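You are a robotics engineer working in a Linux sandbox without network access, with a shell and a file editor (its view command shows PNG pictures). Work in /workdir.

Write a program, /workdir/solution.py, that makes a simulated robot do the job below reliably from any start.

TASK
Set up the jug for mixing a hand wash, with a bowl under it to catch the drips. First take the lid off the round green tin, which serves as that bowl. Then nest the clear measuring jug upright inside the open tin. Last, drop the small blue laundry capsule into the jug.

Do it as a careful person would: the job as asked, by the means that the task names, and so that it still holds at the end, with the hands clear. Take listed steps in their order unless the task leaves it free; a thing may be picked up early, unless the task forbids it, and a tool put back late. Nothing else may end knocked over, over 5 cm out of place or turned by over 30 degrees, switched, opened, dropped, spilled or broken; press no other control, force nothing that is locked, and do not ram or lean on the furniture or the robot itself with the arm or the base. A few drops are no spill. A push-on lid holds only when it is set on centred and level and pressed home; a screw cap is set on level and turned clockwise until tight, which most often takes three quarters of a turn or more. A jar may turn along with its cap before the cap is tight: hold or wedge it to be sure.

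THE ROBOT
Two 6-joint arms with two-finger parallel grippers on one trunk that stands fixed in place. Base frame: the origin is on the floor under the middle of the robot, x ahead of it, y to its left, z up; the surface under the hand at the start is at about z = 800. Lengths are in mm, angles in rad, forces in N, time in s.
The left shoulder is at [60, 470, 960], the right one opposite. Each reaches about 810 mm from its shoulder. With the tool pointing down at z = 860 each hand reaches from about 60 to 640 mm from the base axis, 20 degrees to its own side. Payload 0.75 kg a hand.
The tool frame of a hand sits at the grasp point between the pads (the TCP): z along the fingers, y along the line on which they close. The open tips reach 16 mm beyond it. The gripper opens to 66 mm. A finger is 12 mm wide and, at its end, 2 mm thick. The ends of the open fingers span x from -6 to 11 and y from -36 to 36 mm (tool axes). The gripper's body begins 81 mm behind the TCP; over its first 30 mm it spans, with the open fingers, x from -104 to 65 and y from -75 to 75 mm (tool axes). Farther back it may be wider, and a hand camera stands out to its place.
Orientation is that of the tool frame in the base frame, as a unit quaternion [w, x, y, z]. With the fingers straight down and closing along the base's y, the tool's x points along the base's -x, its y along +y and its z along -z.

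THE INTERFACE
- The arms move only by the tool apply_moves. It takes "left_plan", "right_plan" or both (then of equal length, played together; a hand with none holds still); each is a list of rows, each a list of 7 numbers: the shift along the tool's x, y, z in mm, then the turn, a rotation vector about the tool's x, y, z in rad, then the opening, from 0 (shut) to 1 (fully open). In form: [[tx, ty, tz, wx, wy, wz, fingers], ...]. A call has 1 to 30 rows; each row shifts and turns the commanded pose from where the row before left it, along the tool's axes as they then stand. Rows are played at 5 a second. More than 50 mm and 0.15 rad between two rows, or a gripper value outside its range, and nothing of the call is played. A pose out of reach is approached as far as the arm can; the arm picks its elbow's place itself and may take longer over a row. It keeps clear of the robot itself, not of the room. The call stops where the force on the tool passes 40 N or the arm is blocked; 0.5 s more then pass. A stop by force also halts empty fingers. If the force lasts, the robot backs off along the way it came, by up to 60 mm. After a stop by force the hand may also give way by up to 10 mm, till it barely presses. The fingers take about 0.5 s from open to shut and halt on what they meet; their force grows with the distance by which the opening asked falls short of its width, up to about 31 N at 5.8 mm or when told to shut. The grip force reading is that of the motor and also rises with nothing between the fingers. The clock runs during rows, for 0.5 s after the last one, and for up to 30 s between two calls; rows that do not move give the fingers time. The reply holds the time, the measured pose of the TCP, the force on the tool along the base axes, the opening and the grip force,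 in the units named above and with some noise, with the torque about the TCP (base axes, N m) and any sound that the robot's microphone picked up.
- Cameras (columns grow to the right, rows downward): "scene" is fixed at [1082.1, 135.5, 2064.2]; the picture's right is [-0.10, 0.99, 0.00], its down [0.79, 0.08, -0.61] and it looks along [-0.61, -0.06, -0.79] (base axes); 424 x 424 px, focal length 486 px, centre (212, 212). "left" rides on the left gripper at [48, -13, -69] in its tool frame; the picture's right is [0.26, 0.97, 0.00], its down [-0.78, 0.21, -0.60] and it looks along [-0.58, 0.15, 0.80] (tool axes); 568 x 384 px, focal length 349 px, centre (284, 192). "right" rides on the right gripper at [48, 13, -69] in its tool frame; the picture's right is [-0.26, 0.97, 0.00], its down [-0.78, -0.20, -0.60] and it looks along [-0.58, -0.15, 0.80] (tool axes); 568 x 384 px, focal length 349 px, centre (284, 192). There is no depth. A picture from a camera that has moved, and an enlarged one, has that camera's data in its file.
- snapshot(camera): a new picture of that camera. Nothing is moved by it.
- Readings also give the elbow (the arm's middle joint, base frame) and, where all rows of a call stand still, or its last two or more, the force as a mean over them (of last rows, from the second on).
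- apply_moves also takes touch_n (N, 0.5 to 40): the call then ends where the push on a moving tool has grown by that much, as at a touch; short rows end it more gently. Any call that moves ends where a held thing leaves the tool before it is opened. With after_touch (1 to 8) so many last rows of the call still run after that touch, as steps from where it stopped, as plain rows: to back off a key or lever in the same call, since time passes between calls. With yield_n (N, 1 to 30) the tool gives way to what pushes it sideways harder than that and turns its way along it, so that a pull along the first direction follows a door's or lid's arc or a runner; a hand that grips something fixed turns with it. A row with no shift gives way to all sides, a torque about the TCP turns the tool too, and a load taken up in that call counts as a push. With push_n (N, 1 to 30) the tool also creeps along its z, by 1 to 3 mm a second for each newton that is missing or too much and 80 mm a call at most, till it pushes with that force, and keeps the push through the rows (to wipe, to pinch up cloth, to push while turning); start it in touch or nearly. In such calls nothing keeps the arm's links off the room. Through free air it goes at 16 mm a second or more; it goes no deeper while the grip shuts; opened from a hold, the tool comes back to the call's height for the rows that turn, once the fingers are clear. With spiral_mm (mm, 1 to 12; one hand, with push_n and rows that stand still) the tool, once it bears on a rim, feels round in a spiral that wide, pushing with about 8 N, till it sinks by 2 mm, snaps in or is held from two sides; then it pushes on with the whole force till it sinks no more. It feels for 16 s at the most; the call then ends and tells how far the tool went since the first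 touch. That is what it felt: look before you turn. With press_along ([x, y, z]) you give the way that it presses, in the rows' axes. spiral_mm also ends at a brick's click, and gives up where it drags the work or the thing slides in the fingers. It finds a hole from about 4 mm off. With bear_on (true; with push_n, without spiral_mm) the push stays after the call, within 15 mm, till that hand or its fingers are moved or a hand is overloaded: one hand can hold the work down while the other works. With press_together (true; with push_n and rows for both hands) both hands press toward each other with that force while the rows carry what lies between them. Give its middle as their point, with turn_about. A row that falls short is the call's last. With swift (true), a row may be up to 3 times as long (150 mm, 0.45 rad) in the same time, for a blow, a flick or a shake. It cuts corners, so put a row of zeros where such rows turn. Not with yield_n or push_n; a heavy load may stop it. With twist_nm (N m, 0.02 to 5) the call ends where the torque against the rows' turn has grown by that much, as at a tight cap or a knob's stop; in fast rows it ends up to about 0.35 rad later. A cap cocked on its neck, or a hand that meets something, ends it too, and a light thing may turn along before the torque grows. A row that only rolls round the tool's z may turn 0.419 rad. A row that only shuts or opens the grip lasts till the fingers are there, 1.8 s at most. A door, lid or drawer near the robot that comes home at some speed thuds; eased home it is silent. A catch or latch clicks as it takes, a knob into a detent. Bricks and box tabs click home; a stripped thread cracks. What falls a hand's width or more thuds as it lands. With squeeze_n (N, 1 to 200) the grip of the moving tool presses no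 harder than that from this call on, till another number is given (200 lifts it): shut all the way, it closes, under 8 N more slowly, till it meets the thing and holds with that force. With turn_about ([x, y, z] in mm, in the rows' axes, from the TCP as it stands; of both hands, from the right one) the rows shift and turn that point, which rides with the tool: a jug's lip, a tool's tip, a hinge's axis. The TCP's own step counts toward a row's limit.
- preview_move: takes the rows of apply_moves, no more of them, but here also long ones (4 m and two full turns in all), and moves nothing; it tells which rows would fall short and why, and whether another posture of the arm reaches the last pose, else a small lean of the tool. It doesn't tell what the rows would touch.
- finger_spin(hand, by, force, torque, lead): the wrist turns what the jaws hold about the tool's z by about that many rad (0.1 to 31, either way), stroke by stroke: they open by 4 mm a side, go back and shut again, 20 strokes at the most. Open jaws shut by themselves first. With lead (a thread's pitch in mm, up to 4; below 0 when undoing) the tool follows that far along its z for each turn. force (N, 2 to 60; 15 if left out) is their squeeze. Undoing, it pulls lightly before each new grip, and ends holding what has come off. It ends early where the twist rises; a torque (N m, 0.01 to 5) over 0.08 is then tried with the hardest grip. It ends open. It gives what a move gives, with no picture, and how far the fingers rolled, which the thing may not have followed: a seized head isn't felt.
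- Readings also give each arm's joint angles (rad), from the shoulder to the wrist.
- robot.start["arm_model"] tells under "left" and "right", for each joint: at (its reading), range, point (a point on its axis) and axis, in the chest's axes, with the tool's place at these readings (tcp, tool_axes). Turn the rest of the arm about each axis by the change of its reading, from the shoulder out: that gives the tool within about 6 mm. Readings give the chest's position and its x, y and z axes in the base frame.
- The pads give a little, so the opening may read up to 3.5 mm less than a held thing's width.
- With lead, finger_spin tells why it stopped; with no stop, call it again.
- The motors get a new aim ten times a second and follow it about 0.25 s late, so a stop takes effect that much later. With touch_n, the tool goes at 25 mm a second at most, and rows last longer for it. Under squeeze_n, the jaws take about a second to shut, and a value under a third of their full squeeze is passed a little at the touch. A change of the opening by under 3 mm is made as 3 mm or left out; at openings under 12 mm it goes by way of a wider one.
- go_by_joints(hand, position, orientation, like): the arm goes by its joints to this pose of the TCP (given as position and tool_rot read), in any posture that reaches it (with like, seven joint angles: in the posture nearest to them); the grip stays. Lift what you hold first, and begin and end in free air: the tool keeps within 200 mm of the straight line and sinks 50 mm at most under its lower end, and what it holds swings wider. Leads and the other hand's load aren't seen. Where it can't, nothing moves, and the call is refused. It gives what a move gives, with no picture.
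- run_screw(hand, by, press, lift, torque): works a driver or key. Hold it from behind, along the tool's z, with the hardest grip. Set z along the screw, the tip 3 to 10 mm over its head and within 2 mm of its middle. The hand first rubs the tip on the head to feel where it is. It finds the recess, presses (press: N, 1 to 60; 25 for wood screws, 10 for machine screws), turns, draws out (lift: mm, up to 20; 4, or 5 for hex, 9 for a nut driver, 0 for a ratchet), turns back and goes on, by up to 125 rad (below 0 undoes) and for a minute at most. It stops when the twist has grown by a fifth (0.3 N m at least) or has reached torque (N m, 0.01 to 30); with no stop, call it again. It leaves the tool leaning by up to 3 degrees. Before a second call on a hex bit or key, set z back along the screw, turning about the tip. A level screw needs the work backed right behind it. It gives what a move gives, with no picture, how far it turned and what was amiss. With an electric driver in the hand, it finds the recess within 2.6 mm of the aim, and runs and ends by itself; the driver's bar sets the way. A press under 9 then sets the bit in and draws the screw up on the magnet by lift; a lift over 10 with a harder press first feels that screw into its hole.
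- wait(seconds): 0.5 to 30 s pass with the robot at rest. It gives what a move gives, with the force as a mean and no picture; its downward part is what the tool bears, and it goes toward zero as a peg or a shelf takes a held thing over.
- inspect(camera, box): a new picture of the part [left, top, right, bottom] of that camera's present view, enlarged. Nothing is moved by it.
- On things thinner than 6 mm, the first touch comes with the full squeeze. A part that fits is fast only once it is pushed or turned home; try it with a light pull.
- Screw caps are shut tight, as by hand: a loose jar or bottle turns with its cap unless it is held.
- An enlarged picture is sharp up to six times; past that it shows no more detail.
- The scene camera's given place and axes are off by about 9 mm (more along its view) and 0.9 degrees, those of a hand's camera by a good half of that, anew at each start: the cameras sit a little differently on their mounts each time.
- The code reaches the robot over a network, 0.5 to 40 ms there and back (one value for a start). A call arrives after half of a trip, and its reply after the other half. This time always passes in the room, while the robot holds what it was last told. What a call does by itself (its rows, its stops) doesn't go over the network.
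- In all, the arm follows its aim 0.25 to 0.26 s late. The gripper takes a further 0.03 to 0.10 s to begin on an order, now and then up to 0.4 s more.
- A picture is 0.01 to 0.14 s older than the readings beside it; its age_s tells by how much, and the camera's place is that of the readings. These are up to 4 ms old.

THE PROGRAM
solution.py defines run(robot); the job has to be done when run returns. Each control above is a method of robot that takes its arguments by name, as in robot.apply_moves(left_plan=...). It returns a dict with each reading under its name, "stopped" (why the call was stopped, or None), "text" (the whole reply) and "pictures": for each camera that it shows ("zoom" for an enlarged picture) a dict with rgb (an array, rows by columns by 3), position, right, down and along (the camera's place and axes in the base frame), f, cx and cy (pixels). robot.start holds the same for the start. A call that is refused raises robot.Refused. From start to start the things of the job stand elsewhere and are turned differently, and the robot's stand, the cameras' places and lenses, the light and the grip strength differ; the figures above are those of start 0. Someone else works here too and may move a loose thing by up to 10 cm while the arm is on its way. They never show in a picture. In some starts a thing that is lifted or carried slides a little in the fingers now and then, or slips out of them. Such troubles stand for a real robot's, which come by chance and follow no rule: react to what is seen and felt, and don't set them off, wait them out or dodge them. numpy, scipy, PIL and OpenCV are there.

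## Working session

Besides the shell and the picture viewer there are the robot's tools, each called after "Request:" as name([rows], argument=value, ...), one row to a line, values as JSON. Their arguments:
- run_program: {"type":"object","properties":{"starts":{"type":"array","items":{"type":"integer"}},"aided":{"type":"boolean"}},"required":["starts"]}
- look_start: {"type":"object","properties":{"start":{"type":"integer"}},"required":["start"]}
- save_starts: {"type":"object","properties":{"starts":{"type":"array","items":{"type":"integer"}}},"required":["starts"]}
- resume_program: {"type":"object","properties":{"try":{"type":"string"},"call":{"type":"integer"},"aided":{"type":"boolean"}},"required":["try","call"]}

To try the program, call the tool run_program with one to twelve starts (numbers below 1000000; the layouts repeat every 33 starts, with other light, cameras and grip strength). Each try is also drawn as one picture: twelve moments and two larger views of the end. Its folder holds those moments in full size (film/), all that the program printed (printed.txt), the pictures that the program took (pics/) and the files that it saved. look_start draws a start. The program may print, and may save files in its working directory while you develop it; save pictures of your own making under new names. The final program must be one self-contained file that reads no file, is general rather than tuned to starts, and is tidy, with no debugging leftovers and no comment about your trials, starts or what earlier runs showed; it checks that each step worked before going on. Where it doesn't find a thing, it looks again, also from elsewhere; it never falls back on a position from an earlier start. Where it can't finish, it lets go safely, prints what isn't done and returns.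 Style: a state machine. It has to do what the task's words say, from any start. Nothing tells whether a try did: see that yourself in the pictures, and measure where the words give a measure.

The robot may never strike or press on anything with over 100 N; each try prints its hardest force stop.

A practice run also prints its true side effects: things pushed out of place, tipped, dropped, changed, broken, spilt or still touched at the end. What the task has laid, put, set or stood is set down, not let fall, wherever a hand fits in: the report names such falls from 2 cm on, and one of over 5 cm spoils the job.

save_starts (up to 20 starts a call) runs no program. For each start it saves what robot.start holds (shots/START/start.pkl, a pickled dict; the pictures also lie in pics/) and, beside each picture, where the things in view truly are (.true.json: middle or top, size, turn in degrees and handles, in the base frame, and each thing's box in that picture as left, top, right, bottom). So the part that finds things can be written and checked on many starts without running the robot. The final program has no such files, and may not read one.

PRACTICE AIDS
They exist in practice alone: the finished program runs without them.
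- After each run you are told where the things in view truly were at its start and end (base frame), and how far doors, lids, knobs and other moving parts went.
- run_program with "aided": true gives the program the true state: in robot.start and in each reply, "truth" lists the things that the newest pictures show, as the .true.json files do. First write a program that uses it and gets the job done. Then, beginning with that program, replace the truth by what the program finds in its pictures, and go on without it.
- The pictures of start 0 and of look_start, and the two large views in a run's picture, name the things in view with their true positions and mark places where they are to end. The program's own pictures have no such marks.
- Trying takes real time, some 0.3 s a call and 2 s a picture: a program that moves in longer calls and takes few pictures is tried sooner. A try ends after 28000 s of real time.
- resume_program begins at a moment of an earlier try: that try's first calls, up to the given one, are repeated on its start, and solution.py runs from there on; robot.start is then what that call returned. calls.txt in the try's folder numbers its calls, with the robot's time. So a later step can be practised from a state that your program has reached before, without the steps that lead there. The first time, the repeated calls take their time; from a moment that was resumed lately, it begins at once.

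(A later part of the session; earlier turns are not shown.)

```bash
cd /workdir && cat src/00_head.py src/10_arm.py src/30_vision.py
```

```text
"""Open the green tin, nest the measuring jug in it and drop the capsule into the jug.

The job is a state machine (class Job). Its SURVEY state looks at the table and
chooses the next step from what it sees, so every step is checked before the
next one begins, and a step that was disturbed is done again.

The arms' readings are good to a few millimetres but off by some degrees, so
things are found by fitting their known shapes to pictures, and every grasp is
steered by the hand's own camera. Lengths are in mm, angles in rad, forces in N.
"""
from copy import copy
from dataclasses import dataclass, field, replace
from enum import Enum, auto

import cv2
import numpy as np
from scipy.spatial.transform import Rotation

UP = np.array([0.0, 0.0, 1.0])
SIDES = ("left", "right")


class Setback(Exception):
    """A step did not work; the table is surveyed anew."""


# ---------------------------------------------------------------- geometry

def norm(v):
    return np.linalg.norm(v, axis=-1)


def unit(v):
    return v / np.maximum(norm(v), 1e-9)[..., None]


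def flat(v):
    """The horizontal part of a vector."""
    return v * (1.0, 1.0, 0.0)


def wrap(angle):
    return (angle + np.pi) % (2 * np.pi) - np.pi


def heading(angle):
    """Horizontal unit vectors at these angles from the base's x."""
    return np.stack([np.cos(angle), np.sin(angle), np.zeros_like(angle)], -1)


def bearing(v):
    return np.arctan2(v[..., 1], v[..., 0])


def about(axis, angle):
    """Rotation matrices about the x (0), y (1) or z (2) axis."""
    i, j = (axis + 1) % 3, (axis + 2) % 3
    m = np.zeros(np.shape(angle) + (3, 3))
    m[..., axis, axis] = 1.0
    m[..., i, i] = m[..., j, j] = np.cos(angle)
    m[..., j, i] = np.sin(angle)
    m[..., i, j] = -np.sin(angle)
    return m


def turn(vector):
    return Rotation.from_rotvec(vector).as_matrix()


def turn_vector(matrix):
    return Rotation.from_matrix(matrix).as_rotvec()


def swing(a, b):
    """The smallest rotation that takes direction a to direction b."""
    axis = np.cross(unit(a), unit(b))
    return turn(unit(axis) * np.arctan2(norm(axis), unit(a) @ unit(b)))


def tool_axes(yaw, lean=0.0, roll=0.0):
    """A tool that points down, its camera looking toward yaw.

    The fingers lean toward yaw by lean, and to the left of it by roll.
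    """
    return about(2, yaw) @ about(0, roll) @ about(1, np.pi - np.asarray(lean))


@dataclass(frozen=True)
class Pose:
    """A position with axes, or an array of them."""
    position: np.ndarray
    axes: np.ndarray = field(default_factory=lambda: np.eye(3))

    def __matmul__(self, other):
        return Pose(self.apply(other.position), self.axes @ other.axes)

    def __getitem__(self, index):
        return Pose(self.position[index], self.axes[index])

    def apply(self, points):
        return self.position + (self.axes @ np.asarray(points)[..., None])[..., 0]

    def inverse(self):
        return Pose(np.zeros(3), np.swapaxes(self.axes, -1, -2)) @ Pose(-self.position)

    def shifted(self, shift):
        return Pose(self.position + shift, self.axes)

    def turned(self, rotation):
        return Pose(self.position, rotation @ self.axes)

    @property
    def yaw(self):
        return bearing(self.axes[..., 0])

    @property
    def tilt(self):
        return np.arccos(np.clip(self.axes[..., 2, 2], -1, 1))


def grid(*ranges):
    """All combinations of these values, as one flat array for each range."""
    return [a.ravel() for a in np.meshgrid(*ranges, indexing="ij")]


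# ---------------------------------------------------------------- arms

FULL_GAP = 66.0
TIP_LENGTH = 16.0
ROW_SHIFT, ROW_TURN, ROWS_PER_CALL = 48.0, 0.145, 30
STRETCH_RESERVE = 22.0      # near full stretch, friction reads as a large force
JOINT_RESERVE = 0.15


class Link:
    """The robot's controls, with the newest readings kept at hand."""

    def __init__(self, robot):
        self.robot = robot
        self.readings = robot.start

    def apply_moves(self, **arguments):
        self.readings = self.robot.apply_moves(**arguments)
        return self.readings["stopped"]

    def picture(self, camera):
        return self.robot.snapshot(camera=camera)["pictures"][camera]


class Arm:
    """Kinematics and moves of one arm, as its motors read them.

    Its six angles are the waist's bearing, the upper arm's slant from the
    vertical, the elbow's bend and the wrist's roll, bend and roll.
    """

    def __init__(self, link, side):
        self.link, self.side = link, side
        start = link.robot.start
        model = start["arm_model"][side]
        points = np.array(model["point"] + [model["tcp"]]) + start["chest position"]
        self.shoulder = points[1]
        self.upper, self.fore, self.last = norm(np.diff(points[[1, 3, 5, 7]], axis=0))
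        self.reach = self.upper + self.fore - STRETCH_RESERVE
        self.limits = np.array(model["range"])[[0, 1, 3, 4, 5, 6]]
        self.limits[1] += self.angles_for(Pose(points[7], np.array(model["tool_axes"]).T))[1] - model["at"][1]
        self.limits[4, 0] = 0.15
        self.opening = 1.0
        self.lead = np.zeros(6)     # by how much the command is ahead of each joint

    @property
    def reading(self):
        w, x, y, z = self.link.readings[self.side + "_tool_rot"]
        return Pose(np.array(self.link.readings[self.side + "_position"]),
                    Rotation.from_quat([x, y, z, w]).as_matrix())

    @property
    def angles(self):
        return self.angles_for(self.reading)

    @property
    def gap(self):
        return self.link.readings[self.side + "_finger_gap"]

    @property
    def force(self):
        return np.array(self.link.readings[self.side + "_contact_force"])

    def angles_for(self, reading):
        """The angles at which the tool's pose reads like this, with the elbow up."""
        line = reading.position - self.last * reading.axes[..., 2] - self.shoulder
        a, b = self.upper, self.fore
        c = np.clip(norm(line), 20.0, a + b - 0.01)
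        waist = bearing(line)
        slant = (np.arctan2(norm(flat(line)), line[..., 2])
                 - np.arccos((a * a + c * c - b * b) / (2 * a * c)))
        bend = np.arccos((c * c - a * a - b * b) / (2 * a * b))
        m = about(1, -slant - bend) @ about(2, -waist) @ reading.axes
        return np.stack([waist, slant, bend, np.arctan2(m[..., 1, 2], m[..., 0, 2]),
                         np.arccos(np.clip(m[..., 2, 2], -1, 1)),
                         np.arctan2(m[..., 2, 1], -m[..., 2, 0])], -1)

    @staticmethod
    def forearm_axes(q):
        return about(2, q[..., 0]) @ about(1, q[..., 1] + q[..., 2]) @ about(2, q[..., 3])

    def elbow(self, q):
        return self.shoulder + self.upper * (about(2, q[..., 0]) @ about(1, q[..., 1]))[..., 2]

    def wrist(self, q):
        return self.elbow(q) + self.fore * self.forearm_axes(q)[..., 2]

    def reading_at(self, q):
        axes = self.forearm_axes(q) @ about(1, q[..., 4]) @ about(2, q[..., 5])
        return Pose(self.wrist(q) + self.last * axes[..., 2], axes)

    def stretch(self, q):
        return norm(self.wrist(q) - self.shoulder)

    def reaches(self, q, slack=0.0):
        """Whether the arm takes these angles; slack (0 to 1) spends that part of its reserve."""
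        reserve = JOINT_RESERVE * (1 - slack)
        inside = (q > self.limits[:, 0] + reserve) & (q < self.limits[:, 1] - reserve)
        line = self.wrist(q) - self.shoulder
        return (inside.all(-1) & (norm(flat(line)) > 150 - 40 * slack)
                & (norm(line) < self.reach + (STRETCH_RESERVE - 3) * slack))

    def friction_lead(self, q, direction):
        """How far the command has to be ahead for the joints to move this way."""
        lever = norm(flat(self.wrist(q) - self.shoulder))
        forward = np.array([0.003, 0.010, 0.008, 0.004, 0.005, 0.002])
        backward = np.array([0.003, 0.00006 * lever, 0.009, 0.004, 0.005, 0.002])
        return np.where(direction > 0, forward, -backward)

    def follow(self, path):
        """Go through these angles, one row each."""
        path = list(path)
        while path:
            q = self.angles
            lead, run, rows = self.lead, np.zeros(6), []
            command = q + lead
            while path and len(rows) < ROWS_PER_CALL - 4:
                step = path[0] - q
                q = path.pop(0)
                run = np.where(run * step < 0, step, run + step)
                lead = lead + np.clip(abs(step) / 0.003, 0, 1) * (self.friction_lead(q, step) - lead)
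                rows += self.rows(command, q + lead)
                command = q + lead
            self.play(rows, command)
            self.lead = np.where(abs(run) > 0.06, lead, self.lead)

    def push(self, shift):
        """Shift the command, whether or not the tool can follow."""
        before = self.angles + self.lead
        after = self.angles_for(self.reading_at(before).shifted(shift))
        self.play(self.rows(before, after), after)

    def grip(self, gap, rows=2, **options):
        self.opening = float(np.clip(gap / FULL_GAP, 0, 1))
        self.play([[0, 0, 0, 0, 0, 0, self.opening]] * rows, self.angles + self.lead, **options)

    def rows(self, start, end):
        """The fewest rows that take the command from one set of angles to another."""
        change = self.reading_at(start).inverse() @ self.reading_at(end)
        shift, twist = change.position, turn_vector(change.axes)
        n = int(max(norm(shift) / ROW_SHIFT, norm(twist) / ROW_TURN)) + 1
        return [[float(v) for v in (*(turn(-twist * i / n) @ shift / n), *(twist / n), self.opening)]
                for i in range(n)]

    def play(self, rows, command, **options):
        stopped = self.link.apply_moves(**{self.side + "_plan": rows}, **options)
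        self.lead = np.zeros(6) if stopped else np.clip(command - self.angles, -0.08, 0.08)
        if stopped:
            raise Setback(f"the {self.side} arm stopped: {stopped}")


# ---------------------------------------------------------------- pictures

@dataclass(frozen=True)
class Edge:
    """A kind of outline: its colour channel, its profile and a contrast that counts as clear."""
    channel: str
    profile: str        # "fall" or "rise" from the inside outward, "ridge", or "any" of these
    contrast: float


GREEN_INSIDE = Edge("green", "fall", 0.10)
GREEN_OUTSIDE = Edge("green", "rise", 0.10)
BLUE_INSIDE = Edge("blue", "fall", 0.15)
HAZE_INSIDE = Edge("light", "fall", 0.06)
DARK_INSIDE = Edge("light", "rise", 0.15)
THIN_LINE = Edge("light", "ridge", 0.05)
METAL_RIM = Edge("light", "any", 0.15)
ORIENTATIONS = 16


class View:
    """A picture with its camera's pose; valid marks the pixels that no arm hides."""

    def __init__(self, picture, pose=None):
        self.rgb = picture["rgb"]
        self.pose = pose or given_pose(picture)
        self.f = picture["f"]
        self.centre = np.array([picture["cx"], picture["cy"]]) - 0.5
        self.size = np.array(self.rgb.shape[1::-1])
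        self.valid = np.ones(self.rgb.shape[:2], np.uint8)
        r, g, b = cv2.split(cv2.GaussianBlur(self.rgb.astype(np.float32), (0, 0), 0.7))
        blue = np.maximum(np.minimum(g - r, 0.7 * (b - r) + b - g), 0) / (g + 20)
        highlight = cv2.getStructuringElement(cv2.MORPH_ELLIPSE, (15, 15))
        self.channels = {"light": np.log((r + g + b) / 3 + 30),
                         "green": np.maximum(g - np.maximum(r, b), 0) / (g + 20),
                         "blue": cv2.morphologyEx(blue, cv2.MORPH_CLOSE, highlight)}
        self.maps = {}

    def project(self, points):
        local = (points - self.pose.position) @ self.pose.axes
        return self.centre + self.f * local[..., :2] / np.maximum(local[..., 2:], 3.0)

    def scale(self, point):
        """Pixels per millimetre at a point."""
        return self.f / max((point - self.pose.position) @ self.pose.axes[:, 2], 30.0)

    def on_level(self, pixels, z):
        """Where the rays through these pixels meet a level plane."""
        slopes = (pixels - self.centre) / self.f
        rays = slopes @ self.pose.axes[:, :2].T + self.pose.axes[:, 2]
        return self.pose.position + rays * (z - self.pose.position[2]) / np.minimum(rays[..., 2:], -0.02)

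    def sees(self, pixels):
        inside = ((pixels > 2) & (pixels < self.size - 3)).all(-1)
        u, v = np.moveaxis(np.where(inside[..., None], pixels + 0.5, 0).astype(np.int32), -1, 0)
        return inside & (self.valid[v, u] > 0)

    def hide(self, points, margin):
        """Mark the convex outline of these points as hidden."""
        hull = cv2.convexHull(np.clip(self.project(points), -2e4, 2e4).astype(np.int32))
        cv2.fillConvexPoly(self.valid, hull, 0)
        cv2.polylines(self.valid, [hull], True, 0, 2 * margin + 1)

    def sample(self, channel, pixels):
        rows = pixels.reshape(len(pixels), -1, 2).astype(np.float32)
        return cv2.remap(self.channels[channel], rows, None, cv2.INTER_LINEAR,
                         borderMode=cv2.BORDER_REPLICATE).reshape(pixels.shape[:-1])

    def edge_maps(self, edge, width, tolerance):
        """For each outward direction, how clear such an edge is within tolerance of each pixel."""
        key = (edge, width, tolerance)
        if key not in self.maps:
            u, v = np.meshgrid(*[np.arange(-width - 7, width + 8, dtype=np.float32)] * 2)
            disc = cv2.getStructuringElement(cv2.MORPH_ELLIPSE, (2 * tolerance + 1,) * 2)
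            maps = np.empty((ORIENTATIONS, *self.valid.shape), np.float32)
            for i in range(ORIENTATIONS // 2):
                c, s, _ = heading(2 * np.pi * i / ORIENTATIONS)
                bands = []
                for shift in (-width, 0, width):
                    kernel = np.exp(-(u * c + v * s - shift) ** 2 / 0.8 - (v * c - u * s) ** 2 / 12)
                    bands.append(cv2.filter2D(self.channels[edge.channel], -1, kernel / kernel.sum()))
                for j, ordered in ((i, bands), (i + ORIENTATIONS // 2, bands[::-1])):
                    maps[j] = cv2.dilate(clearness(edge_strength(edge, *ordered)), disc)
            self.maps[key] = maps
        return self.maps[key]


def given_pose(picture):
    axes = np.stack([picture[name] for name in ("right", "down", "along")], -1)
    return Pose(np.array(picture["position"], float), Rotation.from_matrix(axes).as_matrix())


def edge_strength(edge, inner, middle, outer):
    fall = inner - outer
    ridge = middle - (inner + outer) / 2
    if edge.profile == "ridge":
        strength = ridge - 0.3 * abs(fall)
    elif edge.profile == "any":
        strength = np.maximum(abs(fall), 2 * ridge + 0.5 * abs(fall))
    else:
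        strength = fall if edge.profile == "fall" else -fall
    return np.maximum(strength, 0) / edge.contrast


def clearness(strength):
    return strength ** 2 / (strength ** 2 + 0.5)


# ---------------------------------------------------------------- fitting shapes

@dataclass
class Curve:
    """Points of an outline in a thing's own axes; seen from the eye it runs anticlockwise."""
    edge: Edge
    points: np.ndarray
    tangents: np.ndarray
    weight: object = 1.0        # of each point; 0 where the thing hides it


@dataclass
class Sighting:
    """A fitted pose, the clear part of the outline in view, and the part of it in view."""
    pose: Pose
    support: float
    seen: float
    covariance: np.ndarray

    @property
    def merit(self):
        return self.support * min(self.seen + 0.3, 1)


def trace(view, curve, position, axes):
    """A curve's points in the base frame, their pixels and the outward normals there."""
    points = curve.points @ axes.T + position[..., None, :]
    pixels = view.project(points)
    along = unit(view.project(points + curve.tangents @ axes.T) - pixels)
    return points, pixels, along[..., ::-1] * (-1, 1)


def edge_width(view, curve, points):
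    """Half the width, in pixels, over which this curve's profile is read."""
    if curve.edge.profile != "ridge":
        return 2
    return int(np.clip(round(1.5 * view.scale(points.reshape(-1, 3).mean(0))), 2, 6))


def scores(view, shape, positions, axes, tolerance):
    """How well a shape's outline meets the picture's edges at each of these positions."""
    total, weights, whole = 0.0, 0.0, 0.0
    for curve in shape((view.pose.position - positions) @ axes):
        points, pixels, normals = trace(view, curve, positions, axes)
        seen = view.sees(pixels)
        u, v = np.moveaxis(np.where(seen[..., None], pixels + 0.5, 0).astype(np.int32), -1, 0)
        bins = np.round(bearing(normals) * ORIENTATIONS / (2 * np.pi)).astype(np.int32) % ORIENTATIONS
        maps = view.edge_maps(curve.edge, edge_width(view, curve, points), tolerance)
        total = total + (maps[bins, v, u] * seen * curve.weight).sum(-1)
        weights = weights + (seen * curve.weight).sum(-1)
        whole = whole + (np.ones(seen.shape) * curve.weight).sum(-1)
    return total / (weights + 0.25 * (whole - weights))


def search(view, shape, guess, radius, heights=(0.0,), count=3):
    """The most promising distinct positions of a shape within a radius of a guessed pose."""
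    scale = view.scale(guess.position + 60 * UP)
    step = max(radius / 36, 2.5 / scale)
    ticks = np.arange(-radius, radius + step, step)
    grid = np.stack(np.meshgrid(ticks, ticks, heights), -1).reshape(-1, 3)
    positions = guess.position + grid[norm(grid[:, :2]) <= radius + step]
    score = scores(view, shape, positions, guess.axes, int(np.clip(0.55 * step * scale + 0.3, 1, 6)))
    return [Pose(p, guess.axes) for p in peaks(positions, score, count, 14.0)]


def peaks(positions, score, count, spacing):
    found = []
    while len(found) < count and score.max() > 0:
        found.append(positions[np.argmax(score)])
        score = np.where(norm(flat(positions - found[-1])) < spacing, 0, score)
    return found


def nearest_edges(view, curve, pose, spread):
    """For a curve's points: offset to the best edge along the normal, its clearness, and Jacobian."""
    points, pixels, normals = trace(view, curve, pose.position, pose.axes)
    width = edge_width(view, curve, points)
    reach = np.ceil(2.5 * spread)
    offsets = np.arange(-reach - width, reach + width + 0.25, 0.5)
    across = pixels[:, None] + offsets[:, None] * normals[:, None]
    along = (normals[:, ::-1] * (1, -1))[:, None]
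    profile = np.mean([view.sample(curve.edge.channel, across + k * along)
                       for k in (-3, -1.5, 0, 1.5, 3)], 0)
    k = 2 * width
    strength = edge_strength(curve.edge, profile[:, :-2 * k], profile[:, k:-k], profile[:, 2 * k:])
    offsets = offsets[k + 1:-k - 1]
    before, here, after = strength[:, :-2], strength[:, 1:-1], strength[:, 2:]
    merit = (here >= before) * (here >= after) * clearness(here) * here ** 0.3
    best = np.argmax(merit * np.exp(-0.5 * (offsets / (1.3 * spread)) ** 2), 1)
    found = clearness(here[np.arange(len(best)), best]) * (merit.max(1) > 0)
    gradient = np.stack([((view.project(points + 0.1 * e) - pixels) * normals).sum(-1) / 0.1
                         for e in np.eye(3)], -1)
    jacobian = np.hstack([gradient, np.cross(points - pose.position, gradient)])
    weight = curve.weight * np.ones(len(points))
    return offsets[best], found, jacobian, weight * view.sees(pixels), weight


def fit(view, shape, pose, sigma, prior=None, spreads=(10, 8, 6, 6, 4, 4, 2.5, 2.5, 1.5, 1.5)):
    """Pull a shape onto the picture's edges; sigma is the leeway about the prior (shift, turn)."""
    prior = prior or pose
    stiffness = np.diag(1 / np.square(sigma))
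    for spread in spreads:
        curves = shape(pose.inverse().apply(view.pose.position))
        offset, found, jacobian, seen, weight = map(
            np.concatenate, zip(*(nearest_edges(view, c, pose, spread) for c in curves)))
        noise = np.hypot(0.8, 0.25 * norm(jacobian[:, :3]))
        pull = np.r_[prior.position - pose.position, turn_vector(prior.axes @ pose.axes.T)]
        step = np.zeros(6)
        for _ in range(4):
            misfit = (offset - jacobian @ step) / np.maximum(0.5 * spread, noise)
            trust = seen * found / (1 + misfit ** 2) / noise ** 2
            normal = (jacobian.T * trust) @ jacobian + stiffness
            step = np.linalg.solve(normal, (jacobian.T * trust) @ offset + stiffness @ pull)
        pose = Pose(pose.position + step[:3], turn(step[3:]) @ pose.axes)
    close = np.exp(-((offset - jacobian @ step) / (2 * noise)) ** 4)
    return Sighting(pose, float((seen * found * close).sum() / max(seen.sum(), 1.0)),
                    float(seen.sum() / weight.sum()), np.linalg.inv(normal))
```

```bash
cd /workdir && cat src/35_shapes.py src/37_things.py src/40_hand.py
```

```text
# ---------------------------------------------------------------- the things' shapes
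# A shape gives the curves that an eye at a place in the thing's own axes sees. The origin
# is the middle of the thing's foot; the jug's x points to its handle.

TABLE = 800.0
TIN_RADIUS, TIN_HEIGHT, TIN_FLOOR = 73.3, 60.0, 4.0
LID_RADIUS, LID_EDGE, LID_HEIGHT, LID_SEAT = 75.6, 12.5, 17.0, 46.0
KNOB_RADIUS, KNOB_HEIGHT = 10.1, 29.7
JUG_RIM, JUG_FOOT, JUG_HEIGHT = 58.8, 49.0, 144.0
SPOUT_LENGTH, SPOUT_ANGLE = 11.6, 0.31
HANDLE_WIDTH, HANDLE_HEIGHT, HANDLE_REACH = 20.4, 134.0, 100.0
CAPSULE_HALF, CAPSULE_ROUNDING = np.array([21.4, 18.8, 10.2]), 8.5


def ring(count):
    return (np.arange(count) + 0.5) * 2 * np.pi / count


def circle(edge, radius, z, angles, weight=1.0):
    radial = heading(angles)
    points = radial * np.asarray(radius)[..., None] + UP * np.asarray(z)[..., None]
    return Curve(edge, points, np.cross(UP, radial), weight)


def facing_limit(eye, low, high):
    """Cosine of the angle from the eye's bearing up to which a cone's wall faces it."""
    radius = low[0] + (high[0] - low[0]) * (eye[..., 2] - low[1]) / (high[1] - low[1])
    return (radius / np.maximum(norm(eye[..., :2]), 1e-6))[..., None]


def facing(eye, low, high, angles):
    return np.cos(angles - bearing(eye)[..., None]) > facing_limit(eye, low, high)


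def cone_sides(edge, eye, low, high, count, weight=1.0):
    """The two straight sides of a cone between rings given as (radius, z)."""
    limit = facing_limit(eye, low, high)
    sign = np.repeat([1.0, -1.0], count)
    s = np.tile(np.linspace(0.1, 0.85, count), 2)[:, None]
    radial = heading(bearing(eye)[..., None] + sign * np.arccos(np.clip(limit, -1, 1)))
    foot, top = radial * low[0] + UP * low[1], radial * high[0] + UP * high[1]
    return Curve(edge, foot + s * (top - foot), sign[:, None] * unit(top - foot), weight * (limit < 0.75))


def cone_ends(edge, eye, low, high, count, weight=1.0):
    """The round parts of a cone's outline: its foot in front, its top behind."""
    front = facing(eye, low, high, ring(count))
    return circle(edge, np.where(front, low[0], high[0]), np.where(front, low[1], high[1]),
                  ring(count), weight)


def knob_outline(eye):
    return cone_ends(GREEN_OUTSIDE, eye, (KNOB_RADIUS, KNOB_HEIGHT - 1), (KNOB_RADIUS, KNOB_HEIGHT + 1), 16, 0.7)


def lid_shape(eye):
    return [cone_ends(GREEN_INSIDE, eye, (LID_RADIUS, 0), (LID_RADIUS, LID_EDGE), 56), knob_outline(eye)]


def seated_lid_shape(eye):
    """The lid with the tin under it."""
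    low, high = (TIN_RADIUS, -LID_SEAT), (LID_RADIUS, LID_EDGE)
    return [cone_ends(GREEN_INSIDE, eye, low, high, 56), cone_sides(GREEN_INSIDE, eye, low, high, 3),
            knob_outline(eye)]


def through_mouth(eye, points):
    """Whether points inside the tin are seen through its mouth."""
    rays = eye[..., None, :] - points
    return norm(flat(points + rays * (TIN_HEIGHT - points[..., 2:]) / rays[..., 2:])) < TIN_RADIUS - 3


def open_tin_shape(eye):
    angles = ring(56)
    wall = facing(eye, (TIN_RADIUS + 30, 0), (TIN_RADIUS + 30, 1), angles)
    floor = circle(THIN_LINE, TIN_RADIUS - 1.2, TIN_FLOOR, angles)
    return [circle(METAL_RIM, TIN_RADIUS, TIN_HEIGHT, angles, 1.0 * ~wall),
            circle(GREEN_OUTSIDE, TIN_RADIUS, TIN_HEIGHT - 1.6, angles, 1.0 * wall),
            circle(GREEN_INSIDE, TIN_RADIUS, 0.0, angles, 1.0 * wall),
            replace(floor, weight=0.5 * through_mouth(eye, floor.points))]


def jug_rim(angles):
    spout = SPOUT_LENGTH * np.exp(-(wrap(angles - np.pi) / SPOUT_ANGLE) ** 2)
    return heading(angles) * (JUG_RIM + spout)[:, None] + UP * JUG_HEIGHT


def jug_body(eye):
    return [circle(HAZE_INSIDE, JUG_FOOT, 2.0, ring(28)),
            cone_sides(HAZE_INSIDE, eye, (JUG_FOOT, 0), (JUG_RIM, JUG_HEIGHT), 5, 0.5)]


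def round_jug_shape(eye):
    """The jug without what tells its yaw."""
    return [circle(THIN_LINE, JUG_RIM, JUG_HEIGHT, ring(56))] + jug_body(eye)


def jug_shape(eye):
    rim = jug_rim(ring(64))
    side = np.repeat([1.0, -1.0], 4)
    handle = np.c_[np.tile([64, 71, 78, 85], 2), side * HANDLE_WIDTH / 2, np.full(8, HANDLE_HEIGHT)]
    return [Curve(THIN_LINE, rim, unit(jug_rim(ring(64) + 0.01) - rim)),
            Curve(HAZE_INSIDE, handle, side[:, None] * (-1.0, 0, 0))] + jug_body(eye)


def round_capsule_shape(eye):
    return [cone_ends(BLUE_INSIDE, eye, (22.0, 6.0), (22.0, 14.0), 20)]


def capsule_shape(eye):
    """The outline of a box with rounded edges."""
    slide = np.tile([-0.8, -0.4, 0, 0.4, 0.8, 1, 1, 1], 4)[:, None]
    face = np.repeat(np.arange(4), 8) * np.pi / 2
    outward = heading(face + np.tile([0, 0, 0, 0, 0, 1, 2, 3], 4) * np.pi / 8)
    core = CAPSULE_HALF - CAPSULE_ROUNDING
    waist = (heading(face) + slide * heading(face + np.pi / 2)) * core + UP * CAPSULE_HALF[2]
    tangents = np.cross(UP, outward)
    normals = unit(np.cross(tangents, eye[..., None, :] - waist - CAPSULE_ROUNDING * outward))
    points = waist + CAPSULE_ROUNDING * normals + UP * core * np.sign(normals)
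    return [Curve(BLUE_INSIDE, points, tangents)]


def fingers_shape(gap, camera):
    """The outline of the fingers, in tool axes that are shifted to the hand's camera."""
    back = np.linspace(3, 42, 14)[:, None]
    outer, inner = np.array([0.196, 0.469, -1.0]), np.array([-0.372, 0.105, -1.0])
    tip = np.array([0, gap / 2 + 0.17, TIP_LENGTH])
    lines = [((7.77, 0.88, 0) + back[:12] * outer, -outer), ((-2.25, 0, 0) + back * inner, inner),
             (np.linspace((-0.75, 0, 0), (6.25, 0, 0), 5), np.array([-1.0, 0, 0]))]
    curves = [Curve(DARK_INSIDE, (tip + points) * (1, sign, 1) - camera, sign * tangent * (1, sign, 1))
              for sign in (1, -1) for points, tangent in lines]
    return lambda eye: curves


# ---------------------------------------------------------------- things

def beads(count, radius, z, size):
    """A level ring of spheres."""
    return np.c_[radius * heading(ring(count)) + z * UP, np.full(count, size)]


@dataclass(frozen=True, eq=False)
class Kind:
    """What a thing looks like, and spheres along its edges that stand for its bulk."""
    name: str
    spheres: np.ndarray
    shape: object
    round_shape: object = None      # the same from all sides, for things whose yaw matters
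    yaws: object = ()
    foot: float = 0.0               # height of its foot above the table
    least_support: float = 0.62

    @property
    def radius(self):
        return (norm(self.spheres[:, :2]) + self.spheres[:, 3]).max()

    @property
    def height(self):
        return (self.spheres[:, 2] + self.spheres[:, 3]).max()


LID = Kind("lid", np.vstack([beads(20, LID_RADIUS - 8, 8, 8), beads(6, 35, 8, 8), (0, 0, 23, 11)]), lid_shape)
SEATED_LID = replace(LID, shape=seated_lid_shape, foot=LID_SEAT)
TIN = Kind("tin", beads(28, TIN_RADIUS - 3, TIN_HEIGHT - 3, 4), open_tin_shape)
JUG = Kind("jug", np.vstack([np.c_[jug_rim(ring(30)), np.full(30, 2.0)], beads(14, JUG_FOOT - 3, 3, 3),
                             [(74, 0, 130, 10), (91, 0, 128, 10), (92, 0, 86, 10), (92, 0, 44, 10)]]),
           jug_shape, round_jug_shape, ring(36), least_support=0.55)
CAPSULE = Kind("capsule", beads(4, 16, 10, 10), capsule_shape, round_capsule_shape, ring(24)[:12])


@dataclass(frozen=True)
class Thing:
    kind: Kind
    pose: Pose

    @property
    def position(self):
        return self.pose.position

    @property
    def cylinders(self):
        """Upright cylinders (x, y, top, radius) that stand for the thing as an obstacle."""
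        radii = self.kind.spheres[:, 3:]
        return np.c_[self.pose.apply(self.kind.spheres[:, :3]) + radii * UP, radii]


def leeway(kind, tilt):
    """How freely a fit may shift and turn a thing."""
    tilt = 0.02 if kind is CAPSULE else tilt
    return [30.0, 30.0, 10.0, tilt, tilt, 0.3 if kind.round_shape else 0.001]


def best_of(sightings, kind):
    clear = [s for s in sightings if s.support > kind.least_support and s.seen > 0.25]
    return max(clear, key=lambda sighting: sighting.merit, default=None)


def locate(view, kind, place, radius):
    """A clear sighting of a thing of unknown yaw that stands within a radius of a place."""
    guess = Pose(flat(place) + (TABLE + kind.foot) * UP)
    sightings = []
    for pose in search(view, kind.round_shape or kind.shape, guess, radius, (-7, 2, 11)):
        if kind.round_shape:
            pose = fit(view, kind.round_shape, pose, leeway(kind, 0.08)).pose
            turned = [pose @ Pose(np.zeros(3), about(2, yaw)) for yaw in kind.yaws]
            pose = max(turned, key=lambda p: scores(view, kind.shape, p.position[None], p.axes, 1)[0])
        sightings.append(fit(view, kind.shape, pose, leeway(kind, 0.08)))
    return best_of([s for s in sightings if -18 < s.pose.position[2] - guess.position[2] < 28], kind)


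def track(view, thing, radius):
    """A clear sighting of a thing within a radius of where it is expected."""
    guesses = [thing.pose] + search(view, thing.kind.shape, thing.pose, radius, (-5, 0, 5), count=2)
    sightings = [fit(view, thing.kind.shape, pose, leeway(thing.kind, 0.04), thing.pose) for pose in guesses]
    return best_of([s for s in sightings if norm(s.pose.position - thing.position) < radius], thing.kind)


def track_held(view, kind, tool, grasp):
    """A clear sighting of a held thing, which may have slid and swivelled between the pads."""
    slides = np.stack(grid(np.arange(-12, 13, 2), (-2, 0, 2), np.arange(-6, 19, 2)), -1) @ tool.axes.T
    guesses = []
    for angle in np.linspace(-0.5, 0.5, 33):
        pose = tool @ Pose(np.zeros(3), about(1, angle)) @ grasp.inverse()
        score = scores(view, kind.shape, pose.position + slides, pose.axes, 4)
        guesses.append((score.max(), pose.shifted(slides[np.argmax(score)])))
    guesses.sort(key=lambda guess: -guess[0])
    poses = [tool @ grasp.inverse()] + [pose for _, pose in guesses[:3]]
    return best_of([fit(view, kind.shape, pose, leeway(kind, 0.08)) for pose in poses], kind)


# ---------------------------------------------------------------- hands

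# Corners of a finger in tool axes; y counts from its pad.
FINGER_CORNERS = np.array(
    [(x, y, z) for xs, ys, z in (((-2.3, 7.8), (0, 1), 16), ((-21, 20), (24,), -36),
                                 ((-26, 25), (6, 28), -52), ((-24, 27), (7, 28), -63))
     for x in xs for y in ys], float)


def eased(steps):
    """Fractions up to 1, at most 1/steps apart, and closer at both ends."""
    n = int(steps) + (3 if steps > 1.5 else 1)
    speed = np.minimum(np.minimum(np.arange(1, n + 1), np.arange(n, 0, -1)), 3)
    return (np.cumsum(speed) / speed.sum())[:, None]


class Hand(Arm):
    """An arm with its camera. It learns by how much its wrist's joints are off their readings."""

    def __init__(self, link, side):
        super().__init__(link, side)
        self.given_mount = self.reading.inverse() @ given_pose(link.robot.start["pictures"][side])
        self.mount = self.given_mount
        self.offsets = np.zeros(3)
        self.offset_covariance = np.diag([0.04, 0.03, 0.055]) ** 2

    def wrist_joints(self, q):
        """The axes of the wrist's three joints, as columns."""
        forearm = self.forearm_axes(q)
        return np.stack([forearm[..., 2], forearm[..., 1], (forearm @ about(1, q[..., 4]))[..., 2]], -1)

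    def pose(self, q):
        """The tool's true pose at these angles."""
        return self.reading_at(q).turned(turn(self.wrist_joints(q) @ self.offsets))

    def solve(self, pose):
        """The angles at which the tool truly has this pose."""
        return self.angles_for(pose.turned(turn(-self.wrist_joints(self.angles_for(pose)) @ self.offsets)))

    @property
    def tool(self):
        return self.pose(self.angles)

    def line(self, start, end, step=20.0):
        """The angles along a straight move that eases in and out."""
        shift, twist = end.position - start.position, turn_vector(end.axes @ start.axes.T)
        s = eased(max(norm(shift) / step, norm(twist) / min(0.1, step / 150)))
        return self.solve(start.shifted(s * shift).turned(turn(s * twist)))

    def arc(self, start, end, step=35.0):
        """The angles along a move in which all joints turn evenly."""
        poses = self.pose(np.linspace(start, end, 9))
        pieces = poses[:-1].inverse() @ poses[1:]
        steps = max(norm(pieces.position).sum() / step, norm(turn_vector(pieces.axes)).sum() / 0.125)
        return start + eased(steps) * (end - start)

    def move(self, pose, step=20.0):
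        path = self.line(self.tool, pose, step)
        if not self.reaches(path[-1], 1.1) or abs(np.diff(np.vstack([self.angles, path]), axis=0)).max() > 0.5:
            raise Setback(f"the {self.side} arm is at the end of its reach")
        self.follow(path)

    def calibrate(self):
        """Find where the camera sits from the outline of the fingers. Tells whether it was clear."""
        camera = Pose(self.given_mount.position)
        view = View(self.link.picture(self.side), self.given_mount)
        fingers = fit(view, fingers_shape(self.gap, camera.position), camera,
                      [4.0] * 3 + [0.006] * 3, spreads=(30, 30, 20, 12, 8, 4, 2, 2))
        if fingers.support > 0.75:
            self.mount = camera @ fingers.pose.inverse() @ self.given_mount
        return fingers.support > 0.75

    def look(self):
        picture = self.link.picture(self.side)
        tool = self.pose(self.angles_for(given_pose(picture) @ self.given_mount.inverse()))
        view = View(picture, tool @ self.mount)
        for sign in (1, -1):
            view.hide(tool.apply((FINGER_CORNERS + (0, self.gap / 2, 0)) * (1, sign, 1)), 4)
        return view

    def tool_in(self, view):
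        return view.pose @ self.mount.inverse()

    def level_by(self, view, sighting):
        """Learn from the apparent tilt of a thing, unless it truly leans; correct view and sighting."""
        tool = self.tool_in(view)
        joints = self.wrist_joints(self.solve(tool))
        tilt = turn_vector(swing(sighting.pose.axes[:, 2], UP))[:2]
        covariance = self.offset_covariance + np.eye(3) * 0.003 ** 2
        noise = 3 * sighting.covariance[3:5, 3:5] + np.eye(2) * 0.008 ** 2
        spread = joints[:2] @ covariance @ joints[:2].T + noise
        if tilt @ np.linalg.solve(spread, tilt) < 4.0 ** 2:
            gain = covariance @ joints[:2].T @ np.linalg.inv(spread)
            self.offsets = self.offsets + gain @ tilt
            self.offset_covariance = covariance - gain @ joints[:2] @ covariance
            correction = tool.turned(turn(joints @ gain @ tilt)) @ tool.inverse()
            view.pose, sighting.pose = correction @ view.pose, correction @ sighting.pose
```

```bash
cd /workdir && cat src/45_paths.py src/50_plans.py src/60_bench.py
```

```text
# ---------------------------------------------------------------- clear paths

# Spheres (x, y, z, radius) that cover the hand, in tool axes; a finger's y counts from its pad.
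BODY_SPHERES = np.array(
    [(x, y, -91, 16) for x in (-5, 13) for y in (-62, -37, -12, 12, 37, 62)]
    + [(52, 13, -85, 15), (52, -13, -85, 15), (-88, 0, -121, 28), (-60, 0, -132, 24),
       (0, 0, -125, 36), (0, 0, -165, 34), (0, 0, -200, 36)], float)
FINGER_SPHERES = np.array(
    [(2.5, 1, 10, 5), (2.5, 4, -4, 8), (-4, 9, -20, 10), (9, 9, -20, 10), (-10, 14, -38, 13),
     (13, 14, -38, 13), (-14, 16, -57, 15), (17, 16, -57, 15)], float)
PATH_CLEARANCE = 30.0
SMALL_THINGS = (0.0, 0.0, TABLE + 45, 3000.0)       # a layer in which anything may lie
ALL_THINGS = (0.0, 0.0, TABLE + 150, 3000.0)


def hand_spheres(gap):
    finger = FINGER_SPHERES + (0, gap / 2, 0, 0)
    return np.vstack([BODY_SPHERES, finger, finger * (1, -1, 1, 1)])


def cylinder_gap(centres, radii, cylinders):
    """Least distance from spheres to upright cylinders (x, y, top, radius)."""
    x, y, z = np.moveaxis(centres, -1, 0).astype(np.float32, order="C")
    least = np.full(x.shape, np.inf, np.float32)
    for cx, cy, top, radius in np.asarray(cylinders, np.float32):
        beside, above = np.sqrt((x - cx) ** 2 + (y - cy) ** 2) - radius, z - top
        outside = np.sqrt(np.maximum(beside, 0) ** 2 + np.maximum(above, 0) ** 2)
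        least = np.minimum(least, outside + np.minimum(np.maximum(beside, above), 0))
    return (least - radii).min(-1)


def clearance(hand, q, riding, cylinders):
    """For rows of angles, the room between cylinders and an arm with spheres riding on its tool."""
    elbow, wrist = hand.elbow(q)[:, None], hand.wrist(q)[:, None]
    s = np.linspace(0, 1, 8, endpoint=False)[:, None]
    centres = [hand.pose(q)[:, None].apply(riding[:, :3]),
               elbow + s * (wrist - elbow), elbow + s[:5] * (hand.shoulder - elbow)]
    return cylinder_gap(np.hstack(centres), np.r_[riding[:, 3], np.full(8, 32.0), np.full(5, 45.0)], cylinders)


def ascent(hand, pose, height, step):
    """Angles from a pose straight up to a height, drawing in only where the reach demands it."""
    start, rise = hand.solve(pose), height - pose.position[2]
    if rise < 1:
        return start[None]
    shifts = eased(rise / step) * rise * UP
    lines = hand.wrist(start) + shifts - hand.shoulder
    most = np.sqrt(np.maximum(max(hand.reach, hand.stretch(start)) ** 2 - lines[:, 2] ** 2, 150.0 ** 2))
    shifts -= unit(flat(lines)) * np.maximum(norm(flat(lines)) - most, 0)[:, None]
    return np.vstack([start, hand.solve(Pose(pose.position + shifts, np.tile(pose.axes, (len(shifts), 1, 1))))])


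def route(hand, start, end, cylinders, riding, step=35.0):
    """Angles that lead from pose to pose over the things in the way, and the least room on it."""
    options = []
    for height in min(start.position[2], end.position[2]) + np.arange(0, 281, 35):
        up, down = ascent(hand, start, height, 0.7 * step), ascent(hand, end, height, 0.7 * step)[::-1]
        across = hand.arc(up[-1], down[0], step)
        path = np.vstack([up, across, down[1:]])
        room = clearance(hand, path, riding, cylinders)
        between = room[len(up) - 1:len(up) + len(across)].min()
        if between >= PATH_CLEARANCE:
            return path[1:], room.min()
        options.append((between + room.min(), path[1:], room.min()))
    return max(options, key=lambda option: option[0])[1:]


# ---------------------------------------------------------------- planning

PAD_X = 2.5                 # the pads' middle lies this far along the tool's x
CARRY_HEIGHT = 78.0         # of a carried thing's foot above the table
HAND_CLEARANCE = 12.0
DROP_GAP = 50.0
HOVER = 60.0                # the last stretch down to a grasp is steered by the camera


@dataclass(frozen=True)
class Grip:
    """The ways to hold a kind of thing."""
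    grasps: Pose            # of the tool, in the thing's axes
    costs: np.ndarray
    open_gap: float
    held_gaps: tuple        # the opening reads between these while it is held
    squeeze: float
    tolerance: tuple        # of the aim: along the pads, across them and in height


def pinch(contact, axes, depth):
    """Tool poses that have a point between the pads, at this depth along the tool's z."""
    return Pose(contact - axes @ (PAD_X, 0, depth), axes)


def knob_grip():
    yaw, lean = grid(ring(24), np.linspace(-0.6, 0.45, 8))
    return Grip(pinch(KNOB_HEIGHT * UP, tool_axes(yaw, lean), 6.0), 4 * (lean + 0.1) ** 2,
                56.0, (14.0, 24.0), 200.0, (3.0, 4.0, 3.0))


def rim_grip():
    """A pinch of the jug's wall, away from its handle and its spout."""
    away = np.linspace(0.6, 2.35, 11)
    azimuth, side, lean = grid(np.r_[away, -away], (1.0, -1.0), np.linspace(-0.9, 0.3, 13))
    taper = (JUG_RIM - JUG_FOOT) / JUG_HEIGHT
    contact = heading(azimuth) * (JUG_RIM - 16 * taper) + (JUG_HEIGHT - 16) * UP
    grasps = pinch(contact, tool_axes(azimuth - side * np.pi / 2, lean, -side * taper), 5.0)
    costs = np.where(lean > -0.2, 10, 3) * (lean + 0.2) ** 2 + 0.6 * (abs(azimuth) - 1.6) ** 2
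    return Grip(grasps, costs, 44.0, (0.8, 9.0), 200.0, (6.0, 3.0, 4.0))


def capsule_grip():
    yaw, lean = grid(ring(32) - np.pi / 32, np.linspace(-0.9, 0.75, 12))
    costs = 2.5 * (lean + 0.1) ** 2 + 0.25 * wrap(4 * yaw) ** 2 + 0.2 * np.sin(yaw) ** 2
    return Grip(pinch(9.5 * UP, tool_axes(yaw, lean), 9.5), costs, 60.0, (20.0, 52.0), 8.0, (4.0, 5.0, 3.0))


GRIPS = {"lid": knob_grip(), "jug": rim_grip(), "capsule": capsule_grip()}


@dataclass(frozen=True)
class Plan:
    """Which hand takes a thing how, and the pose in which the thing is to be let go."""
    hand: Hand
    thing: Thing
    grasp: Pose
    goal: Pose
    cost: float

    @property
    def grip(self):
        return GRIPS[self.thing.kind.name]


def cheapest(plans):
    return min(filter(None, plans), key=lambda plan: plan.cost, default=None)


def effort(hand, tools, rise, gap, cylinders, slack):
    """What it costs a hand to take these poses and rise from them; infinite where it can't."""
    low, high = hand.solve(tools), hand.solve(tools.shifted(rise * UP))
    able = hand.reaches(low, slack) & hand.reaches(high, slack)
    q = low[able]
    room = np.minimum(clearance(hand, q, hand_spheres(gap), cylinders),
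                      clearance(hand, q, BODY_SPHERES, [(0, 0, TABLE + 5, 3000)]))
    strain = np.maximum(hand.stretch(high[able]) - hand.reach + 50, 0) / 50
    twist = np.maximum(abs(q[:, 5]) - 2.5, 0) + np.maximum(abs(q[:, 3]) - 0.8, 0)
    costs = np.full(len(able), np.inf)
    costs[able] = np.where(room < HAND_CLEARANCE * (1 - 0.7 * slack), np.inf,
                           strain ** 2 + twist + 3 * np.maximum(1 - room / 45, 0) ** 2)
    return costs


def picking_costs(hand, thing, cylinders, rise, slack):
    grip = GRIPS[thing.kind.name]
    return grip.costs + effort(hand, thing.pose @ grip.grasps, rise, grip.open_gap, cylinders, slack)


def ranked(costs, count):
    return np.argsort(costs)[:min(np.isfinite(costs).sum(), count)]


def carried(pose):
    return Pose(flat(pose.position) + (TABLE + CARRY_HEIGHT) * UP, pose.axes)


def loaded_spheres(kind, grasp):
    """The spheres of a hand that holds a thing."""
    load = np.c_[grasp.inverse().apply(kind.spheres[:, :3]), kind.spheres[:, 3]]
    return np.vstack([hand_spheres(np.mean(GRIPS[kind.name].held_gaps)), load])


def can_carry(plan, cylinders):
    """Whether the hand can take the thing straight to its goal."""
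    path = plan.hand.line(carried(plan.thing.pose) @ plan.grasp, carried(plan.goal) @ plan.grasp)
    riding = loaded_spheres(plan.thing.kind, plan.grasp)
    return (abs(np.diff(path, axis=0)).max(initial=0) < 0.3 and plan.hand.reaches(path, 0.95).all()
            and clearance(plan.hand, path, riding, cylinders).min() > HAND_CLEARANCE)


def plan_move(hand, thing, spot, cylinders, slack, goal_costs=lambda goals: 0.0):
    """The best way for a hand to stand a thing upright on a spot."""
    grip = GRIPS[thing.kind.name]
    if norm(spot - hand.shoulder) > hand.reach + hand.last:
        return None
    picking = picking_costs(hand, thing, cylinders, max(TABLE + CARRY_HEIGHT - thing.position[2], HOVER), slack)
    index, extra = grid(ranked(picking, 200), np.linspace(-1.2, 1.2, 9))
    if len(index) == 0:
        return None
    swept = bearing(spot - hand.shoulder) - bearing(thing.position - hand.shoulder) + extra
    goals = Pose(np.tile(spot, (len(index), 1)), about(2, thing.pose.yaw + swept))
    costs = (picking[index] + 0.3 * swept ** 2 + goal_costs(goals)
             + effort(hand, goals @ grip.grasps[index], CARRY_HEIGHT, grip.open_gap, cylinders, slack))
    plans = (Plan(hand, thing, grip.grasps[index[i]], goals[i], costs[i]) for i in ranked(costs, 12))
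    return next((plan for plan in plans if can_carry(plan, cylinders)), None)


def drop_pose(hand, jug, slack):
    """The best pose of the tool in the jug's mouth, and its cost."""
    yaw, lean, depth = grid(ring(24), np.linspace(-0.9, 0.9, 13), (25.0, 15.0, 5.0, -8.0))
    tools = jug.pose @ pinch((JUG_HEIGHT - depth)[:, None] * UP, tool_axes(yaw, lean), 9.5)
    costs = (lean ** 2 + 0.06 * (25 - depth) + 0.05 * hand.solve(tools)[:, 5] ** 2
             + effort(hand, tools, HOVER, DROP_GAP, jug.cylinders, slack))
    return tools[np.argmin(costs)], costs.min()


def plan_drop(hand, capsule, jug, cylinders, slack):
    """The best way for a hand to bring the capsule into the jug's mouth."""
    grip = GRIPS["capsule"]
    tool, cost = drop_pose(hand, jug, slack)
    costs = cost + picking_costs(hand, capsule, cylinders, HOVER, slack)
    for i in ranked(costs, 10):
        start, end = (capsule.pose @ grip.grasps[i]).shifted(20 * UP), tool.shifted(HOVER * UP)
        if route(hand, start, end, cylinders, hand_spheres(grip.open_gap))[1] > HAND_CLEARANCE * (1 - 0.7 * slack):
            return Plan(hand, capsule, grip.grasps[i], tool @ grip.grasps[i].inverse(), costs[i])
    return None


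# ---------------------------------------------------------------- looking at the table

WORK_AREA = ((190, 710), (-640, 640))
CELL = 10
SEARCH_RADIUS = 130.0
LOOKOUT_HEIGHT = TABLE + 220        # least height of a hand that does not know what is under it


def table_points(spacing):
    x, y = grid(*(np.arange(low, high + 1, spacing) for low, high in WORK_AREA))
    return np.c_[x, y, np.full(len(x), TABLE)]


CELLS = table_points(CELL).reshape(-1, np.ptp(WORK_AREA[1]) // CELL + 1, 3)


def rest_pose(hand, yaw=0.0, lean=0.0):
    axes = tool_axes(yaw, lean)
    return Pose(hand.shoulder + (220, 30 * np.sign(hand.shoulder[1]), 390) + hand.last * axes[:, 2], axes)


def lookout(hand, place):
    """The best pose from which a hand's camera looks down on a place, and its cost."""
    spin, slant, distance = grid(ring(16), np.linspace(0, 0.9, 10), (335.0, 375.0, 420.0, 480.0))
    sight = tool_axes(bearing(place - hand.shoulder), slant) @ about(2, spin)
    cameras = Pose(flat(place) + TABLE * UP - distance[:, None] * sight[..., 2], sight @ about(0, -0.1))
    tools = cameras @ hand.mount.inverse()
    q = hand.solve(tools)
    costs = 6 * slant ** 2 + 0.006 * distance + 0.1 * abs(q - hand.angles).sum(-1)
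    costs[~hand.reaches(q) | (tools.position[:, 2] < LOOKOUT_HEIGHT)] = np.inf
    return tools[np.argmin(costs)], costs.min()


def outline(place, radius, height):
    return np.vstack([flat(place) + beads(16, radius, TABLE + z, 0)[:, :3] for z in (0, height)])


class Bench:
    """The things on the table as last seen, and the empty hands' moves over them."""

    def __init__(self, link):
        self.link = link
        self.hands = [Hand(link, side) for side in SIDES]
        self.things = {}
        self.views = []             # (hand, view) since the survey began
        self.scene = None
        self.front = np.inf         # the table is known to come this near to the robot

    def cylinders(self, but=None):
        return np.vstack([np.empty((0, 4))] + [t.cylinders for name, t in self.things.items() if name != but])

    def go(self, hand, pose, layer=ALL_THINGS):
        """Bring a hand to a pose, over the things; the other hand makes way first."""
        for other in self.hands:
            if other is not hand:
                self.park(other)
        self.fly(hand, pose, layer)

    def fly(self, hand, pose, layer=ALL_THINGS):
        cylinders = np.vstack([self.cylinders(), layer])
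        hand.follow(route(hand, hand.tool, pose, cylinders, hand_spheres(hand.gap))[0])

    def park(self, hand):
        if norm(hand.tool.position - rest_pose(hand).position) > 40:
            self.fly(hand, rest_pose(hand))

    def forget_views(self):
        self.views, self.scene = [], None

    def look_at(self, place):
        hand, (pose, cost) = min(((h, lookout(h, place)) for h in self.hands), key=lambda option: option[1][1])
        if not np.isfinite(cost):
            raise Setback("no hand can look there")
        self.go(hand, pose)
        self.views.append((hand, hand.look()))
        return self.views[-1]

    def view_of(self, place, kind):
        """A view that shows a thing at this place well: one of this survey, or else a new one."""
        for hand, view in self.views:
            steep = unit(view.pose.position - place)[2] > 0.9
            if steep and view.sees(view.project(outline(place, kind.radius + 30, kind.height))).mean() > 0.9:
                return hand, view
        return self.look_at(place)

    def places(self, kinds):
        """Where to look for a thing: where it was, where the scene camera suggests, everywhere."""
        last = self.things.get(kinds[0].name)
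        if last:
            yield last.position
        if self.scene is None:
            for hand in self.hands:
                self.park(hand)
            self.scene = View(self.link.picture("scene"))
        points = table_points(6)
        score = np.max([scores(self.scene, kind.round_shape or kind.shape, points + kind.foot * UP, np.eye(3), 1)
                        for kind in kinds], 0)
        hints = peaks(points, score * (score > 0.3), 2, 90.0)
        yield from hints
        near = last.position if last else points.mean(0)
        sweep = np.stack(grid((330.0, 510.0), np.linspace(-475, 475, 6), TABLE), -1)
        yield from sweep[np.argsort(norm(sweep - near))]

    def sight(self, kinds, place, radius):
        hand, view = self.view_of(place, kinds[0])
        found = [(sighting, kind) for kind in kinds if (sighting := locate(view, kind, place, radius))]
        if not found:
            return None, None
        sighting, kind = max(found, key=lambda option: option[0].merit)
        if kind is not CAPSULE:
            hand.level_by(view, sighting)
        return sighting, kind

    def find(self, *kinds):
        """Find a thing that may look like any of these kinds."""
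        for place in self.places(kinds):
            sighting, kind = self.sight(kinds, place, SEARCH_RADIUS)
            if sighting and sighting.seen < 0.7:
                sighting, kind = self.sight(kinds, sighting.pose.position, 50.0)
            if sighting:
                self.things[kind.name] = Thing(kind, sighting.pose)
                return self.things[kind.name]
        raise Setback(f"the {kinds[0].name} is nowhere to be seen")

    def floor_plan(self):
        """Which cells of the table were seen bare, and which were seen and never bare."""
        bare, seen = np.zeros((2, *CELLS.shape[:2]), bool)
        for _, view in self.views:
            view = copy(view)
            view.valid = view.valid.copy()
            for thing in self.things.values():
                view.hide(outline(thing.position, thing.kind.radius + 12, thing.kind.foot + thing.kind.height), 2)
            pixels = view.project(CELLS)
            shown = view.sees(pixels) & (CELLS[..., 0] > self.front) & (unit(view.pose.position - CELLS)[..., 2] > 0.6)
            if shown.sum() < 100:
                continue
            colour = cv2.remap(cv2.GaussianBlur(view.rgb, (0, 0), 3).astype(np.float32),
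                               pixels.astype(np.float32), None, cv2.INTER_LINEAR)
            light = np.log(colour.mean(-1) + 30)
            odd = shown & ((light > np.percentile(light[shown], 35) + 0.42)
                           | (np.ptp(colour, axis=-1) > 0.3 * (colour.max(-1) + 20)))
            odd = cv2.dilate(odd.astype(np.uint8), np.ones((3, 3))) > 0
            bare |= shown & ~odd
            seen |= shown | odd
        return bare, seen & ~bare

    def spots(self, thing):
        """Spots with room for a thing, the best first, and whether each was seen to be bare."""
        bare, cluttered = self.floor_plan()
        radius = thing.kind.radius
        disc = cv2.getStructuringElement(cv2.MORPH_ELLIPSE, (2 * round(radius / CELL) - 1,) * 2).astype(np.float32)
        unknown = cv2.filter2D((~bare).astype(np.float32), -1, disc / disc.sum())
        room = CELL * cv2.distanceTransform((~cluttered).astype(np.uint8), cv2.DIST_L2, 5).clip(0, 50) - radius
        usable = (room > 0) & (CELLS[..., 0] > self.front + radius - CELL)
        costs = 0.15 * norm(flat(CELLS - thing.position)) + 15 * unknown - 0.5 * np.minimum(room, 30)
        for other in self.things.values():
            if other is not thing:
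                room = cylinder_gap(CELLS[..., None, :], radius, other.cylinders)
                usable &= (room > 25) & (norm(flat(CELLS - other.position)) > other.kind.radius)
                costs -= np.minimum(room, 45) if other.kind is TIN else 0.7 * np.minimum(room, 100)
        spots, costs, unknown = (a[::2, ::2][usable[::2, ::2]] for a in (CELLS, costs, unknown))
        return [(spots[i], unknown[i] < 0.04) for i in np.argsort(costs)]

    def plan_aside(self, thing, planner):
        """A plan to put a thing on the best bare spot for which the planner has one."""
        looked = []
        for _ in range(8):
            plan, is_bare = next(((plan, is_bare) for spot, is_bare in self.spots(thing)
                                  if (plan := planner(spot))), (None, True))
            if is_bare or any(norm(plan.goal.position - place) < 30 for place in looked):
                return plan
            looked.append(plan.goal.position)
            self.look_at(plan.goal.position)
        return None
```

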